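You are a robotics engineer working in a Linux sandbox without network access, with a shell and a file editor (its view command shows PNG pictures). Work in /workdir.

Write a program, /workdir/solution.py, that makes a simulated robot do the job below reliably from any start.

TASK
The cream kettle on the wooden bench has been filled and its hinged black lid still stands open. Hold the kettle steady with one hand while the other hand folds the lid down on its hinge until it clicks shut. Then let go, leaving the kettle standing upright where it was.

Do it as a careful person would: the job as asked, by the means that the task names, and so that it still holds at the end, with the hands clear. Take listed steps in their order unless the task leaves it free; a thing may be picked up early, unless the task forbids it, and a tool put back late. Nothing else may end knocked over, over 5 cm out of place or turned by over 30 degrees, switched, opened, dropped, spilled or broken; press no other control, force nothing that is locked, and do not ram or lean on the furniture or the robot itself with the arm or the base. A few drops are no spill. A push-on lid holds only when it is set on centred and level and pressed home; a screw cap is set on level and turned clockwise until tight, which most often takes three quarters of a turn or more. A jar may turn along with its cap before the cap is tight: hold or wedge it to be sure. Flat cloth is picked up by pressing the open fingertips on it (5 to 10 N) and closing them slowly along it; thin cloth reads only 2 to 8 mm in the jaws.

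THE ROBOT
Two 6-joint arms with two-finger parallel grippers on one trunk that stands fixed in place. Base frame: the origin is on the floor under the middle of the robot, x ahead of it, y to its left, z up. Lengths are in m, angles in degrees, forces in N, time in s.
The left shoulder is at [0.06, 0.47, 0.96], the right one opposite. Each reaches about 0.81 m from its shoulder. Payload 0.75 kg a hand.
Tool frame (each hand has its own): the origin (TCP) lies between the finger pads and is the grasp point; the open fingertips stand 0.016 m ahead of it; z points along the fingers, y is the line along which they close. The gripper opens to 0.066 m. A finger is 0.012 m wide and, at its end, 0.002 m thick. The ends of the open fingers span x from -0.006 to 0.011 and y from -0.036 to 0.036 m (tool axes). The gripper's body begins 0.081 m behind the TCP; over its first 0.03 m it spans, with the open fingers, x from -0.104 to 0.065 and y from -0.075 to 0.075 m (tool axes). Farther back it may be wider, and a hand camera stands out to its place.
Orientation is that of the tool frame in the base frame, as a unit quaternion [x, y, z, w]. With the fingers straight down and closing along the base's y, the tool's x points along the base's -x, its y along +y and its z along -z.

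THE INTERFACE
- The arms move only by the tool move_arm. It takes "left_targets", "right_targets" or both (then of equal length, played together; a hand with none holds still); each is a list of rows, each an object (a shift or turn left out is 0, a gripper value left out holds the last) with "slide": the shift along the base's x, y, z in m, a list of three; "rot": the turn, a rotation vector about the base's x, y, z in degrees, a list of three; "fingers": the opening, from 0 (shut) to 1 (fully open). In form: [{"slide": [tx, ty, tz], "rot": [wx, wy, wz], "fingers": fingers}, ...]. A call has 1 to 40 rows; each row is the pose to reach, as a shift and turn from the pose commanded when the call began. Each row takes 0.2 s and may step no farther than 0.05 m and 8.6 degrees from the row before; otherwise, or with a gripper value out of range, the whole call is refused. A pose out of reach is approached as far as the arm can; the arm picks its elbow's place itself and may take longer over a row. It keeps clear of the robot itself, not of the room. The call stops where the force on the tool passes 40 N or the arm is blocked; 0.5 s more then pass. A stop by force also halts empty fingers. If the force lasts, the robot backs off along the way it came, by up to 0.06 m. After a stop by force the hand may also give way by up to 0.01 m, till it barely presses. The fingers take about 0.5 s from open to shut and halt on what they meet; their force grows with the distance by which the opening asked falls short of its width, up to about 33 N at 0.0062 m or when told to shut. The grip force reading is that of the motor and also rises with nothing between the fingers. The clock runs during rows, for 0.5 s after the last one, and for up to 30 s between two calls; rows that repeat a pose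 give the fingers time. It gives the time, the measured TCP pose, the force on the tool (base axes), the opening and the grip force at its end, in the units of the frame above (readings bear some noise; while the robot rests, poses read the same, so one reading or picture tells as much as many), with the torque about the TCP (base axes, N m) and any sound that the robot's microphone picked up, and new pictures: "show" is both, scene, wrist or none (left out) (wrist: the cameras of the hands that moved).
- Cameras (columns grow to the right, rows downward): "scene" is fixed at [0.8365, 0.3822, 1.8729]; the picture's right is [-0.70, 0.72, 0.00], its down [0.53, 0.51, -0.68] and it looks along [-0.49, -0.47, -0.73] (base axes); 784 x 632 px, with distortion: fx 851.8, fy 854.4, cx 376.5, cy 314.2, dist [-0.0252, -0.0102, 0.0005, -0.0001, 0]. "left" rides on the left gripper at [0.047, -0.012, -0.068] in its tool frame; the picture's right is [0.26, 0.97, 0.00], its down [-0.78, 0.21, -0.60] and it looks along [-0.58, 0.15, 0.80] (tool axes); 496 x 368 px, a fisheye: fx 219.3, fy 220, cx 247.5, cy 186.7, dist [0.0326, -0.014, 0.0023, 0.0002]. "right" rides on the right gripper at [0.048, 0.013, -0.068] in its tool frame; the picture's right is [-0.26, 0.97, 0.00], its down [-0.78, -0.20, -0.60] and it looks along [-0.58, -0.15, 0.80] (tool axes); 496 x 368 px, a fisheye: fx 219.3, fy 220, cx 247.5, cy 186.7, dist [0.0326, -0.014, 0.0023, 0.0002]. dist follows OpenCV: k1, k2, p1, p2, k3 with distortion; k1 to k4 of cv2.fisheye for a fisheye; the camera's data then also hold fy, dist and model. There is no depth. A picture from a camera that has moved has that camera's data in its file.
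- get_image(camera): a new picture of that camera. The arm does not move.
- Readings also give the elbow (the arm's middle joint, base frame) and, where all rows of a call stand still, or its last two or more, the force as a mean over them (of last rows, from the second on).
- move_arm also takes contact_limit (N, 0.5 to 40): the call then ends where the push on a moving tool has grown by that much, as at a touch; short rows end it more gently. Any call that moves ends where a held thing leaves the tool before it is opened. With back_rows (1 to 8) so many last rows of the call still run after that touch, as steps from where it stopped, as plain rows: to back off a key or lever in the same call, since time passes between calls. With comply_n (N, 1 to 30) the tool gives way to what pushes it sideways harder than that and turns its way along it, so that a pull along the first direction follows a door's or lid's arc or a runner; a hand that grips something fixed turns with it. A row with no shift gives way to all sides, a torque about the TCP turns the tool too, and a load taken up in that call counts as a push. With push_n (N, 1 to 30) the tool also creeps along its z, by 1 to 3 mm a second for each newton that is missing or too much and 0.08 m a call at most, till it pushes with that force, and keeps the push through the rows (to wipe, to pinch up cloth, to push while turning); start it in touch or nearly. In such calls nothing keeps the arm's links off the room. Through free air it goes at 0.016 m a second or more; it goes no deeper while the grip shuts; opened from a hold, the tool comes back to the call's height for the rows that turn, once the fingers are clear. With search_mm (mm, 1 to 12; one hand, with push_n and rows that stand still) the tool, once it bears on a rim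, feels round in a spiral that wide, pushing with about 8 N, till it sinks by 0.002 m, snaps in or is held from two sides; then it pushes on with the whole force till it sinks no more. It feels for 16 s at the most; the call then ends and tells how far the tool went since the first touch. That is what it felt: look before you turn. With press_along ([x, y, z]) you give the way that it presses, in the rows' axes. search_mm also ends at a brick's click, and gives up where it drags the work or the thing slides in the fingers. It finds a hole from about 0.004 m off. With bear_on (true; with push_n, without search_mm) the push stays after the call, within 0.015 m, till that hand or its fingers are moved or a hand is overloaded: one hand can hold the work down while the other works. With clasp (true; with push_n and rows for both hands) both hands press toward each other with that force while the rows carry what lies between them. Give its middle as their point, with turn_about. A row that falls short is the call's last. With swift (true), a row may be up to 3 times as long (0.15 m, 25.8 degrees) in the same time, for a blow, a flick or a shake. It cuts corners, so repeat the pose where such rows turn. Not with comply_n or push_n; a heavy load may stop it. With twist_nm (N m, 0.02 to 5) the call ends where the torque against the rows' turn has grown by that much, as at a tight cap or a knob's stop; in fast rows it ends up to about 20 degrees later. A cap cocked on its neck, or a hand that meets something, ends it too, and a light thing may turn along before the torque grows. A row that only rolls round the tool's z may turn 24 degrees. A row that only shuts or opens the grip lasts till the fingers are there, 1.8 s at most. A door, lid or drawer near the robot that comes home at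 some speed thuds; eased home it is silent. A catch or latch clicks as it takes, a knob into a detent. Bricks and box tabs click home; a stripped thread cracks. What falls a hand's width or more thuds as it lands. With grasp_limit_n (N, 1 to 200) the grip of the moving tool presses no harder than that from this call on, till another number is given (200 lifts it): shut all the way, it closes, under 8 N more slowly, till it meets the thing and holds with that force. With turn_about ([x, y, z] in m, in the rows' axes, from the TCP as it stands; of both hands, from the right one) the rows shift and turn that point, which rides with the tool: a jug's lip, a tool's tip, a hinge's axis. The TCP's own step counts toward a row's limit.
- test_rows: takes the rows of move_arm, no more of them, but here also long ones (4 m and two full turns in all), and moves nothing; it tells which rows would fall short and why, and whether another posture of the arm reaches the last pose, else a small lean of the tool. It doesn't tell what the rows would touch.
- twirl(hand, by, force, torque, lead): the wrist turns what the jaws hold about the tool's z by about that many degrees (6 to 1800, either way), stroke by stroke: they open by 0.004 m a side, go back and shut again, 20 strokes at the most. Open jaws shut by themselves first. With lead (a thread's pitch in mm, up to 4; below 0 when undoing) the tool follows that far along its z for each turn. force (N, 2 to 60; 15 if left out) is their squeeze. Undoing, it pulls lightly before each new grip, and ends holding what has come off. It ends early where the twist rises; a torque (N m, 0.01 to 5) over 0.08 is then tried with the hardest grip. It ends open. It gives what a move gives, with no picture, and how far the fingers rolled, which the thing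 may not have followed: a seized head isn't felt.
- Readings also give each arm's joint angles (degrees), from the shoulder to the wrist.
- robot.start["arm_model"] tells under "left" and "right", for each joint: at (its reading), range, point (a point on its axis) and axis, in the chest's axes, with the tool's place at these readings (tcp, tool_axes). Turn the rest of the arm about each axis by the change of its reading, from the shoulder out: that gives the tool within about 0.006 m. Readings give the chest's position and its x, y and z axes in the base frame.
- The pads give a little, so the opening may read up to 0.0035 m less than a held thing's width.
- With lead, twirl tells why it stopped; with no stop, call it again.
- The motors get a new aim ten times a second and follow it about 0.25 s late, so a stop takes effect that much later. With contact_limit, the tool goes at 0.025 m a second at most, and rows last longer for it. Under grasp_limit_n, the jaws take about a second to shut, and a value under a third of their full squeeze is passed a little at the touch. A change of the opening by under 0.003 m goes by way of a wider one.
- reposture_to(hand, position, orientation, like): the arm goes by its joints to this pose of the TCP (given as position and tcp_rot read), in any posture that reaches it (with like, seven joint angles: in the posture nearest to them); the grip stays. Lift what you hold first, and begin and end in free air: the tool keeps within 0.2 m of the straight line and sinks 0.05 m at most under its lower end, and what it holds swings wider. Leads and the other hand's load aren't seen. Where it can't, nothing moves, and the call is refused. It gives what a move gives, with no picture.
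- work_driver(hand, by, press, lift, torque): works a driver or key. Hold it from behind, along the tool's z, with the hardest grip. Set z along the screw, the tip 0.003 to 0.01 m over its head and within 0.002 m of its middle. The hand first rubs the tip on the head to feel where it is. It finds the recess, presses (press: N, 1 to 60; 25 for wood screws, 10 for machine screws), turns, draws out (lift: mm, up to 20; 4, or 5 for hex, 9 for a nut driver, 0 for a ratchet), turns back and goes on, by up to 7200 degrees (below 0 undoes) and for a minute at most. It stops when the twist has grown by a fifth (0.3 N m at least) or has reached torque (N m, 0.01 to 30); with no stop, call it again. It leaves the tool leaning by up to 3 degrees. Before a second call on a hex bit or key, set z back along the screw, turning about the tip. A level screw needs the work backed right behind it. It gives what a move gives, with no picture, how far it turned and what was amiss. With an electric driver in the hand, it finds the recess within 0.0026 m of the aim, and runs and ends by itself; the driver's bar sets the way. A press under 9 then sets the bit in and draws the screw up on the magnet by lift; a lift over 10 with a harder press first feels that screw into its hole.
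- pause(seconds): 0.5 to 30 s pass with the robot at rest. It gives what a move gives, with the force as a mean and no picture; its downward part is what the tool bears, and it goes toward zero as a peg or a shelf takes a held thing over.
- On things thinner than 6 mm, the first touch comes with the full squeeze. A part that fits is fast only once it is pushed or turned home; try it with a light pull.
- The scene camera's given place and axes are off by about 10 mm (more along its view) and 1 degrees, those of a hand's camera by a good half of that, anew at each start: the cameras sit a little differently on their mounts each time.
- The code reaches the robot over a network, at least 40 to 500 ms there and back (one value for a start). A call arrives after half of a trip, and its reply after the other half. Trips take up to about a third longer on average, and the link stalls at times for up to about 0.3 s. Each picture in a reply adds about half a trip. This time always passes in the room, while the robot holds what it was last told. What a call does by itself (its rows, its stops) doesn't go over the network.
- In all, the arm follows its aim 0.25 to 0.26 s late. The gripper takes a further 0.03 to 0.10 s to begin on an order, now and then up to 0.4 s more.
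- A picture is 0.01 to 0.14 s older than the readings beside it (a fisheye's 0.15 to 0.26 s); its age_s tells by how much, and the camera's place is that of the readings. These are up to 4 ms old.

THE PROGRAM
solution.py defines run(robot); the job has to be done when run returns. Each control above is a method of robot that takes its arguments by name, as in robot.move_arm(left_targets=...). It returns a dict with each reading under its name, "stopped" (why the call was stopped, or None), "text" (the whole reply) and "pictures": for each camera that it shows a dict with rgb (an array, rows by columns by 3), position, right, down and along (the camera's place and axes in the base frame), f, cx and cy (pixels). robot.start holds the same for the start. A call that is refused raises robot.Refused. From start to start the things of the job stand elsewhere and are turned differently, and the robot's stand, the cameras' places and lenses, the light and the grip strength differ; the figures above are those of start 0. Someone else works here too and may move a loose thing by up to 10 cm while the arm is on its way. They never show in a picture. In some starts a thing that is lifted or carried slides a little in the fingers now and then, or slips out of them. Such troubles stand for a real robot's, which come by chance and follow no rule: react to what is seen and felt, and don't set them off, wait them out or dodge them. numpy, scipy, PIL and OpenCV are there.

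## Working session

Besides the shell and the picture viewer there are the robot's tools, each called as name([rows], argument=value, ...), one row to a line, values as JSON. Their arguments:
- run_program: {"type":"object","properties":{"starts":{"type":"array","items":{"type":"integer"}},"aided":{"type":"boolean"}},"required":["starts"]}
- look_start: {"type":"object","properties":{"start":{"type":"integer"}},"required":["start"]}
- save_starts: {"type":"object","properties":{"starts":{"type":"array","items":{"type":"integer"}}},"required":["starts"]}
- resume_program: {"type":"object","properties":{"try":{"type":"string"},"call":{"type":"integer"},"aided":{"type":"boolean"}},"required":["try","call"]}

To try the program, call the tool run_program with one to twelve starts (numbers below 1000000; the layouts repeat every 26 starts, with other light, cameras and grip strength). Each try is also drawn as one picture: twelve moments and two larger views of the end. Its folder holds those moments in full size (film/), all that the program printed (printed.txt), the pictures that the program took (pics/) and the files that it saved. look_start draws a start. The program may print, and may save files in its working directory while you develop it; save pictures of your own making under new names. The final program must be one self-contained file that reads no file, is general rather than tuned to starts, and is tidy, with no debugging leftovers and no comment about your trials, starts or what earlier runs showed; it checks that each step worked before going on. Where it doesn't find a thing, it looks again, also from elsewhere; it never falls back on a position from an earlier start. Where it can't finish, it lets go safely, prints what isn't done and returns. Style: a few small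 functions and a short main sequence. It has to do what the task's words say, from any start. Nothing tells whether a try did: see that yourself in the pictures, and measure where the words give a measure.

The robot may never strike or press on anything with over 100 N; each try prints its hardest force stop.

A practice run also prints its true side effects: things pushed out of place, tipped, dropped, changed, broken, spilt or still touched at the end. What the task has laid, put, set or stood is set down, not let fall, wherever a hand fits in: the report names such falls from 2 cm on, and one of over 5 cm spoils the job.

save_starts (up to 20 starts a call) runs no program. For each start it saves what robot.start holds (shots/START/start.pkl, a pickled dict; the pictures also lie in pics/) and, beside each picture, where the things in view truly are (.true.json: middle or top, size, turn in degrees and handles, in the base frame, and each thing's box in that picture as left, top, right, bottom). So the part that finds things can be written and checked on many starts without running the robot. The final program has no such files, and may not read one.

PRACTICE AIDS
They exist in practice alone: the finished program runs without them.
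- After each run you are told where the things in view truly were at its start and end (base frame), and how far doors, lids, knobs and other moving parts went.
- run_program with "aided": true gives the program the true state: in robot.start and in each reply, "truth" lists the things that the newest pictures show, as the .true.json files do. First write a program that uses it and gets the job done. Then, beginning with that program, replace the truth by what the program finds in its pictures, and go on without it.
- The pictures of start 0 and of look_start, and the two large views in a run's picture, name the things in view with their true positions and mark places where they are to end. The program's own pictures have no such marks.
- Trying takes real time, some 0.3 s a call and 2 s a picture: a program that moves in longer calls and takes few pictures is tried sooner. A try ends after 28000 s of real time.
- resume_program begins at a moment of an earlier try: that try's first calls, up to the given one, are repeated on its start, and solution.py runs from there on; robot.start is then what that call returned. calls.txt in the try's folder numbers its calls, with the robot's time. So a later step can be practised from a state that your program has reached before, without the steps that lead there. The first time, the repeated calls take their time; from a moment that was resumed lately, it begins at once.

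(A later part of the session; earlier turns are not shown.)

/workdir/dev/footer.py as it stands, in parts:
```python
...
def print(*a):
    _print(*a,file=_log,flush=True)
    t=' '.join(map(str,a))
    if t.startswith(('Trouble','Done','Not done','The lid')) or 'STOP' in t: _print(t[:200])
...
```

run_program(starts=[13532,14573,15614,16655,17696,18737,19778,20819,21860,22901,23942,24983])

```text
start 13532: the program ran to its end; ended at 98 s after 61 calls; force stops 0; side effects: none; picture: runs/023_start13532/film.png
truly, at the start (base frame, m): kettle middle [0.448, -0.067, 0.978], turned -98.0 degrees; kettle lid middle [0.445, -0.089, 1.136], turned to 81.8 degrees (shut 0.0, open 82.0)
truly, at the end (base frame, m): kettle middle [0.446, -0.068, 0.978], turned -99.0 degrees; kettle lid middle [0.451, -0.04, 1.079], turned to -0.0 degrees (shut 0.0, open 82.0)
truly, parts that move: kettle lid turns from 0 (shut) to 82 (open) degrees: 81.8 at the start, -0 to 81.8 on the way, -0 at the end; kettle switch turns from 0 (shut) to 14 (open) degrees: 0 at the start, 0 to 0 on the way, 0 at the end; bakers bench drawer slides from 0 (shut) to 352 (open) mm: 0 at the start, 0 to 0 on the way, 0 at the end
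The lid is shut and the kettle stands where it was.

start 14573: the program ran to its end; ended at 102 s after 66 calls; force stops 0; side effects: none; picture: runs/023_start14573/film.png
truly, at the start (base frame, m): kettle middle [0.465, -0.02, 0.978], turned 69.0 degrees; kettle lid middle [0.472, 0.001, 1.136], turned to 81.8 degrees (shut 0.0, open 82.0); egg middle [0.645, 0.35, 0.901], turned 110.0 degrees
truly, at the end (base frame, m): kettle middle [0.469, -0.02, 0.978], turned 67.0 degrees; kettle lid middle [0.457, -0.045, 1.079], turned to -0.0 degrees (shut 0.0, open 82.0)
truly, parts that move: kettle lid turns from 0 (shut) to 82 (open) degrees: 81.8 at the start, -0 to 81.8 on the way, -0 at the end; kettle switch turns from 0 (shut) to 14 (open) degrees: 0 at the start, 0 to 0 on the way, 0 at the end; bakers bench drawer slides from 0 (shut) to 352 (open) mm: 0 at the start, 0 to 0 on the way, 0 at the end
The lid is shut and the kettle stands where it was.

start 15614: the program ran to its end; ended at 107 s after 59 calls; force stops 0; side effects: none; picture: runs/023_start15614/film.png
truly, at the start (base frame, m): kettle middle [0.454, 0.109, 0.978], turned 160.0 degrees; kettle lid middle [0.434, 0.115, 1.136], turned to 81.8 degrees (shut 0.0, open 82.0); kettle switch middle [0.464, 0.208, 0.902], turned to 0.0 degrees (shut 0.0, open 14.0); egg middle [0.595, 0.35, 0.901], turned 110.0 degrees; pastry brush middle [0.62, -0.465, 0.885], turned 90.0 degrees
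truly, at the end (base frame, m): kettle middle [0.455, 0.107, 0.978], turned 161.0 degrees; kettle lid middle [0.482, 0.097, 1.079], turned to -0.0 degrees (shut 0.0, open 82.0); kettle switch middle [0.464, 0.206, 0.902], turned to 0.0 degrees (shut 0.0, open 14.0); egg middle [0.595, 0.35, 0.901], turned 110.0 degrees; pastry brush middle [0.62, -0.465, 0.885], turned 90.0 degrees
truly, parts that move: kettle lid turns from 0 (shut) to 82 (open) degrees: 81.8 at the start, -0 to 81.9 on the way, -0 at the end; kettle switch turns from 0 (shut) to 14 (open) degrees: 0 at the start, 0 to 0 on the way, 0 at the end; bakers bench drawer slides from 0 (shut) to 352 (open) mm: 0 at the start, 0 to 0 on the way, 0 at the end
The lid is shut and the kettle stands where it was.

start 16655: the program ran to its end; ended at 104 s after 58 calls; force stops 0; side effects: none; picture: runs/023_start16655/film.png
truly, at the start (base frame, m): kettle middle [0.362, -0.021, 0.978], turned -85.0 degrees; kettle lid middle [0.364, -0.043, 1.136], turned to 81.8 degrees (shut 0.0, open 82.0); pastry brush middle [0.62, -0.515, 0.885], turned 90.0 degrees; egg middle [0.595, 0.3, 0.901], turned 110.0 degrees
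truly, at the end (base frame, m): kettle middle [0.363, -0.021, 0.978], turned -85.0 degrees; kettle lid middle [0.361, 0.007, 1.079], turned to -0.0 degrees (shut 0.0, open 82.0); pastry brush middle [0.62, -0.515, 0.885], turned 90.0 degrees; egg middle [0.595, 0.3, 0.901], turned 110.0 degrees
truly, parts that move: kettle lid turns from 0 (shut) to 82 (open) degrees: 81.8 at the start, -0 to 81.8 on the way, -0 at the end; kettle switch turns from 0 (shut) to 14 (open) degrees: 0 at the start, 0 to 0 on the way, 0 at the end; bakers bench drawer slides from 0 (shut) to 352 (open) mm: 0 at the start, 0 to 0 on the way, 0 at the end
The lid is shut and the kettle stands where it was.

start 17696: the program ran to its end; ended at 101 s after 61 calls; force stops 0; side effects: none; picture: runs/023_start17696/film.png
truly, at the start (base frame, m): kettle middle [0.425, -0.017, 0.978], turned 85.0 degrees; kettle lid middle [0.427, 0.005, 1.136], turned to 81.8 degrees (shut 0.0, open 82.0); pastry brush middle [0.62, -0.515, 0.885], turned 90.0 degrees; egg middle [0.595, 0.3, 0.901], turned 110.0 degrees
truly, at the end (base frame, m): kettle middle [0.426, -0.017, 0.978], turned 84.0 degrees; kettle lid middle [0.423, -0.045, 1.079], turned to -0.0 degrees (shut 0.0, open 82.0); egg middle [0.595, 0.3, 0.901], turned 110.0 degrees; pastry brush middle [0.62, -0.515, 0.885], turned 90.0 degrees
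truly, parts that move: kettle lid turns from 0 (shut) to 82 (open) degrees: 81.8 at the start, -0 to 81.8 on the way, -0 at the end; kettle switch turns from 0 (shut) to 14 (open) degrees: 0 at the start, 0 to 0 on the way, 0 at the end; bakers bench drawer slides from 0 (shut) to 352 (open) mm: 0 at the start, 0 to 0 on the way, 0 at the end
The lid is shut and the kettle stands where it was.

start 18737: the program ran to its end; ended at 96 s after 62 calls; force stops 0; side effects: none; picture: runs/023_start18737/film.png
truly, at the start (base frame, m): kettle middle [0.413, -0.07, 0.978], turned -124.0 degrees; kettle lid middle [0.401, -0.088, 1.136], turned to 81.8 degrees (shut 0.0, open 82.0); pastry brush middle [0.62, -0.565, 0.885], turned 90.0 degrees; egg middle [0.62, 0.64, 0.901], turned 110.0 degrees; egg middle [0.595, 0.25, 0.901], turned 110.0 degrees
truly, at the end (base frame, m): kettle middle [0.414, -0.069, 0.978], turned -124.0 degrees; kettle lid middle [0.43, -0.046, 1.079], turned to -0.0 degrees (shut 0.0, open 82.0); pastry brush middle [0.62, -0.565, 0.885], turned 90.0 degrees
truly, parts that move: kettle lid turns from 0 (shut) to 82 (open) degrees: 81.8 at the start, -0 to 81.9 on the way, -0 at the end; kettle switch turns from 0 (shut) to 14 (open) degrees: 0 at the start, 0 to 0 on the way, 0 at the end; bakers bench drawer slides from 0 (shut) to 352 (open) mm: 0 at the start, 0 to 0 on the way, 0 at the end
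The lid is shut and the kettle stands where it was.

start 19778: the program ran to its end; ended at 106 s after 59 calls; force stops 0; side effects: none; picture: runs/023_start19778/film.png
truly, at the start (base frame, m): kettle middle [0.507, 0.014, 0.978], turned 153.0 degrees; kettle lid middle [0.487, 0.024, 1.136], turned to 81.8 degrees (shut 0.0, open 82.0); egg middle [0.645, 0.35, 0.901], turned 110.0 degrees
truly, at the end (base frame, m): kettle middle [0.508, 0.012, 0.978], turned 154.0 degrees; kettle lid middle [0.532, -0.001, 1.079], turned to -0.0 degrees (shut 0.0, open 82.0)
truly, parts that move: kettle lid turns from 0 (shut) to 82 (open) degrees: 81.8 at the start, -0 to 81.9 on the way, -0 at the end; kettle switch turns from 0 (shut) to 14 (open) degrees: 0 at the start, 0 to 0 on the way, 0 at the end; bakers bench drawer slides from 0 (shut) to 352 (open) mm: 0 at the start, 0 to 0 on the way, 0 at the end
The lid is shut and the kettle stands where it was.

start 20819: the program ran to its end; ended at 96 s after 56 calls; force stops 0; side effects: none; picture: runs/023_start20819/film.png
truly, at the start (base frame, m): kettle middle [0.408, -0.09, 0.978], turned 166.0 degrees; kettle lid middle [0.387, -0.085, 1.136], turned to 81.8 degrees (shut 0.0, open 82.0); pastry brush middle [0.62, -0.515, 0.885], turned 90.0 degrees; egg middle [0.595, 0.3, 0.901], turned 110.0 degrees
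truly, at the end (base frame, m): kettle middle [0.408, -0.091, 0.978], turned 167.0 degrees; kettle lid middle [0.436, -0.098, 1.079], turned to -0.0 degrees (shut 0.0, open 82.0); pastry brush middle [0.62, -0.515, 0.885], turned 90.0 degrees; egg middle [0.595, 0.3, 0.901], turned 110.0 degrees
truly, parts that move: kettle lid turns from 0 (shut) to 82 (open) degrees: 81.8 at the start, -0 to 81.8 on the way, -0 at the end; kettle switch turns from 0 (shut) to 14 (open) degrees: 0 at the start, 0 to 0 on the way, 0 at the end; bakers bench drawer slides from 0 (shut) to 352 (open) mm: 0 at the start, 0 to 0 on the way, 0 at the end
The lid is shut and the kettle stands where it was.

start 21860: the program ran to its end; ended at 99 s after 59 calls; force stops 0; side effects: none; picture: runs/023_start21860/film.png
truly, at the start (base frame, m): kettle middle [0.465, -0.008, 0.978], turned 175.0 degrees; kettle lid middle [0.443, -0.007, 1.136], turned to 81.8 degrees (shut 0.0, open 82.0); pastry brush middle [0.62, -0.515, 0.885], turned 90.0 degrees; egg middle [0.595, 0.3, 0.901], turned 110.0 degrees
truly, at the end (base frame, m): kettle middle [0.465, -0.008, 0.978], turned 175.0 degrees; kettle lid middle [0.493, -0.011, 1.079], turned to -0.0 degrees (shut 0.0, open 82.0); pastry brush middle [0.62, -0.515, 0.885], turned 90.0 degrees; egg middle [0.595, 0.3, 0.901], turned 110.0 degrees
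truly, parts that move: kettle lid turns from 0 (shut) to 82 (open) degrees: 81.8 at the start, -0 to 81.8 on the way, -0 at the end; kettle switch turns from 0 (shut) to 14 (open) degrees: 0 at the start, 0 to 0 on the way, 0 at the end; bakers bench drawer slides from 0 (shut) to 352 (open) mm: 0 at the start, 0 to 0 on the way, 0 at the end
The lid is shut and the kettle stands where it was.

start 22901: the program ran to its end; ended at 116 s after 65 calls; force stops 0; side effects: none; picture: runs/023_start22901/film.png
truly, at the start (base frame, m): kettle middle [0.455, -0.066, 0.978], turned 58.0 degrees; kettle lid middle [0.465, -0.048, 1.136], turned to 81.8 degrees (shut 0.0, open 82.0)
truly, at the end (base frame, m): kettle middle [0.455, -0.067, 0.978], turned 58.0 degrees; kettle lid middle [0.44, -0.09, 1.079], turned to -0.0 degrees (shut 0.0, open 82.0)
truly, parts that move: kettle lid turns from 0 (shut) to 82 (open) degrees: 81.8 at the start, -0 to 81.8 on the way, -0 at the end; kettle switch turns from 0 (shut) to 14 (open) degrees: 0 at the start, 0 to 0 on the way, 0 at the end; bakers bench drawer slides from 0 (shut) to 352 (open) mm: 0 at the start, 0 to 0 on the way, 0 at the end
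The lid is shut and the kettle stands where it was.

start 23942: the program ran to its end; ended at 93 s after 59 calls; force stops 0; side effects: none; picture: runs/023_start23942/film.png
truly, at the start (base frame, m): kettle middle [0.533, 0.027, 0.978], turned -75.0 degrees; kettle lid middle [0.539, 0.006, 1.136], turned to 81.8 degrees (shut 0.0, open 82.0)
truly, at the end (base frame, m): kettle middle [0.533, 0.027, 0.978], turned -75.0 degrees; kettle lid middle [0.527, 0.054, 1.079], turned to -0.0 degrees (shut 0.0, open 82.0)
truly, parts that move: kettle lid turns from 0 (shut) to 82 (open) degrees: 81.8 at the start, -0 to 81.8 on the way, -0 at the end; kettle switch turns from 0 (shut) to 14 (open) degrees: 0 at the start, 0 to 0 on the way, 0 at the end; bakers bench drawer slides from 0 (shut) to 352 (open) mm: 0 at the start, 0 to 0 on the way, 0 at the end
The lid is shut and the kettle stands where it was.

start 24983: the program ran to its end; ended at 104 s after 58 calls; force stops 0; side effects: none; picture: runs/023_start24983/film.png
truly, at the start (base frame, m): kettle middle [0.445, -0.002, 0.978], turned 161.0 degrees; kettle lid middle [0.425, 0.005, 1.136], turned to 81.8 degrees (shut 0.0, open 82.0); pastry brush middle [0.62, -0.565, 0.885], turned 90.0 degrees; egg middle [0.62, 0.64, 0.901], turned 110.0 degrees; egg middle [0.595, 0.25, 0.901], turned 110.0 degrees
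truly, at the end (base frame, m): kettle middle [0.444, -0.006, 0.978], turned 164.0 degrees; kettle lid middle [0.471, -0.014, 1.079], turned to -0.0 degrees (shut 0.0, open 82.0); pastry brush middle [0.62, -0.565, 0.885], turned 90.0 degrees
truly, parts that move: kettle lid turns from 0 (shut) to 82 (open) degrees: 81.8 at the start, -0 to 81.9 on the way, -0 at the end; kettle switch turns from 0 (shut) to 14 (open) degrees: 0 at the start, 0 to 0 on the way, 0 at the end; bakers bench drawer slides from 0 (shut) to 352 (open) mm: 0 at the start, 0 to 0 on the way, 0 at the end
The lid is shut and the kettle stands where it was.
```

run_program(starts=[26024,27065])

```text
start 26024: the program ran to its end; ended at 117 s after 61 calls; force stops 0; side effects: none; picture: runs/024_start26024/film.png
truly, at the start (base frame, m): kettle middle [0.439, -0.104, 0.978], turned 6.0 degrees; kettle lid middle [0.461, -0.101, 1.136], turned to 81.8 degrees (shut 0.0, open 82.0); kettle switch middle [0.473, -0.197, 0.902], turned to 0.0 degrees (shut 0.0, open 14.0); pastry brush middle [0.62, -0.565, 0.885], turned 90.0 degrees; egg middle [0.62, 0.64, 0.901], turned 110.0 degrees
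truly, at the end (base frame, m): kettle middle [0.444, -0.104, 0.978], turned 9.0 degrees; kettle lid middle [0.417, -0.108, 1.079], turned to -0.0 degrees (shut 0.0, open 82.0); kettle switch middle [0.483, -0.196, 0.902], turned to 0.0 degrees (shut 0.0, open 14.0); pastry brush middle [0.62, -0.565, 0.885], turned 90.0 degrees
truly, parts that move: kettle lid turns from 0 (shut) to 82 (open) degrees: 81.8 at the start, -0 to 81.9 on the way, -0 at the end; kettle switch turns from 0 (shut) to 14 (open) degrees: 0 at the start, 0 to 0 on the way, 0 at the end; bakers bench drawer slides from 0 (shut) to 352 (open) mm: 0 at the start, 0 to 0 on the way, 0 at the end
The lid is shut and the kettle stands where it was.

start 27065: the program ran to its end; ended at 93 s after 59 calls; force stops 0; side effects: none; picture: runs/024_start27065/film.png
truly, at the start (base frame, m): kettle middle [0.45, 0.037, 0.978], turned 138.0 degrees; kettle lid middle [0.433, 0.051, 1.136], turned to 81.8 degrees (shut 0.0, open 82.0)
truly, at the end (base frame, m): kettle middle [0.45, 0.037, 0.978], turned 138.0 degrees; kettle lid middle [0.47, 0.018, 1.079], turned to -0.0 degrees (shut 0.0, open 82.0)
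truly, parts that move: kettle lid turns from 0 (shut) to 82 (open) degrees: 81.8 at the start, -0 to 81.8 on the way, -0 at the end; kettle switch turns from 0 (shut) to 14 (open) degrees: 0 at the start, 0 to 0 on the way, 0 at the end; bakers bench drawer slides from 0 (shut) to 352 (open) mm: 0 at the start, 0 to 0 on the way, 0 at the end
The lid is shut and the kettle stands where it was.
```

```bash
cd /workdir && md5sum solution.py runs/024*/solution.py && cat runs/02[234]*/printed.txt | sort | uniq -c && python3 - <<'EOF'
import glob,cv2,numpy as np
ds=sorted(glob.glob('/workdir/runs/02[34]*'),key=lambda d:int(d.split('start')[1]))[-12:];ims=[]
for d in ds:
    f=sorted(glob.glob(d+'/pics/*_left.png')+glob.glob(d+'/pics/*_right.png'))[-1]
    a=cv2.imread(f)[::-1,::-1][130:,60:436].copy();b=cv2.resize(cv2.imread(sorted(glob.glob(d+'/pics/*_scene.png'))[-1]),(295,238),interpolation=cv2.INTER_AREA)
    im=np.hstack([a,b]);cv2.putText(im,d.split('_')[-1],(5,230),0,.6,(0,255,255),2);ims.append(im)
cv2.imwrite('/workdir/dev/m1.png',np.vstack([np.hstack(ims[i:i+3]) for i in range(0,12,3)]))
EOF
```

```text
555c6b6c146c2aca10407b6db6c86c3d  solution.py
555c6b6c146c2aca10407b6db6c86c3d  runs/024_start26024/solution.py
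555c6b6c146c2aca10407b6db6c86c3d  runs/024_start27065/solution.py
     26 The lid is shut and the kettle stands where it was.
```

View /workdir/dev/m1.png

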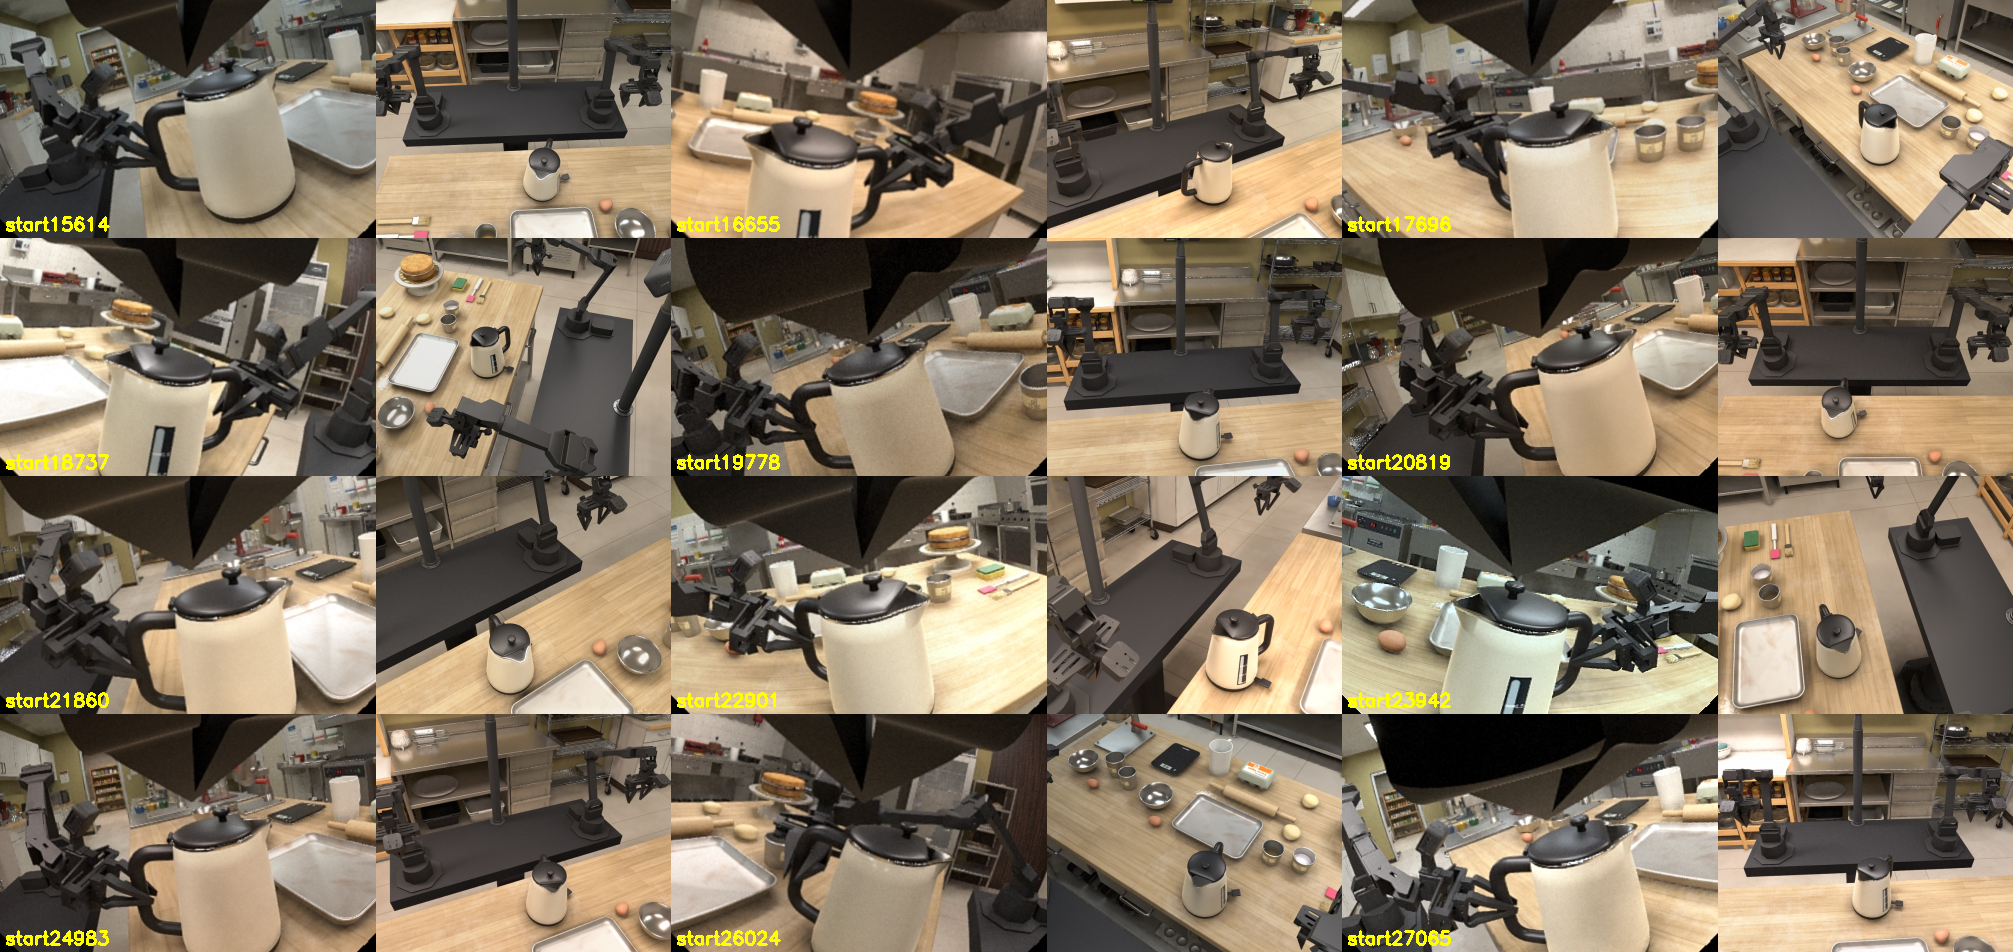

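```bash
cd /workdir && md5sum solution.py && wc -l solution.py && python3 -c "import ast;ast.parse(open('solution.py').read());print('parses')" && grep -nE "open\(|truth|pickle|imwrite|\.save" solution.py | head
```

```text
555c6b6c146c2aca10407b6db6c86c3d  solution.py
863 solution.py
parses
```

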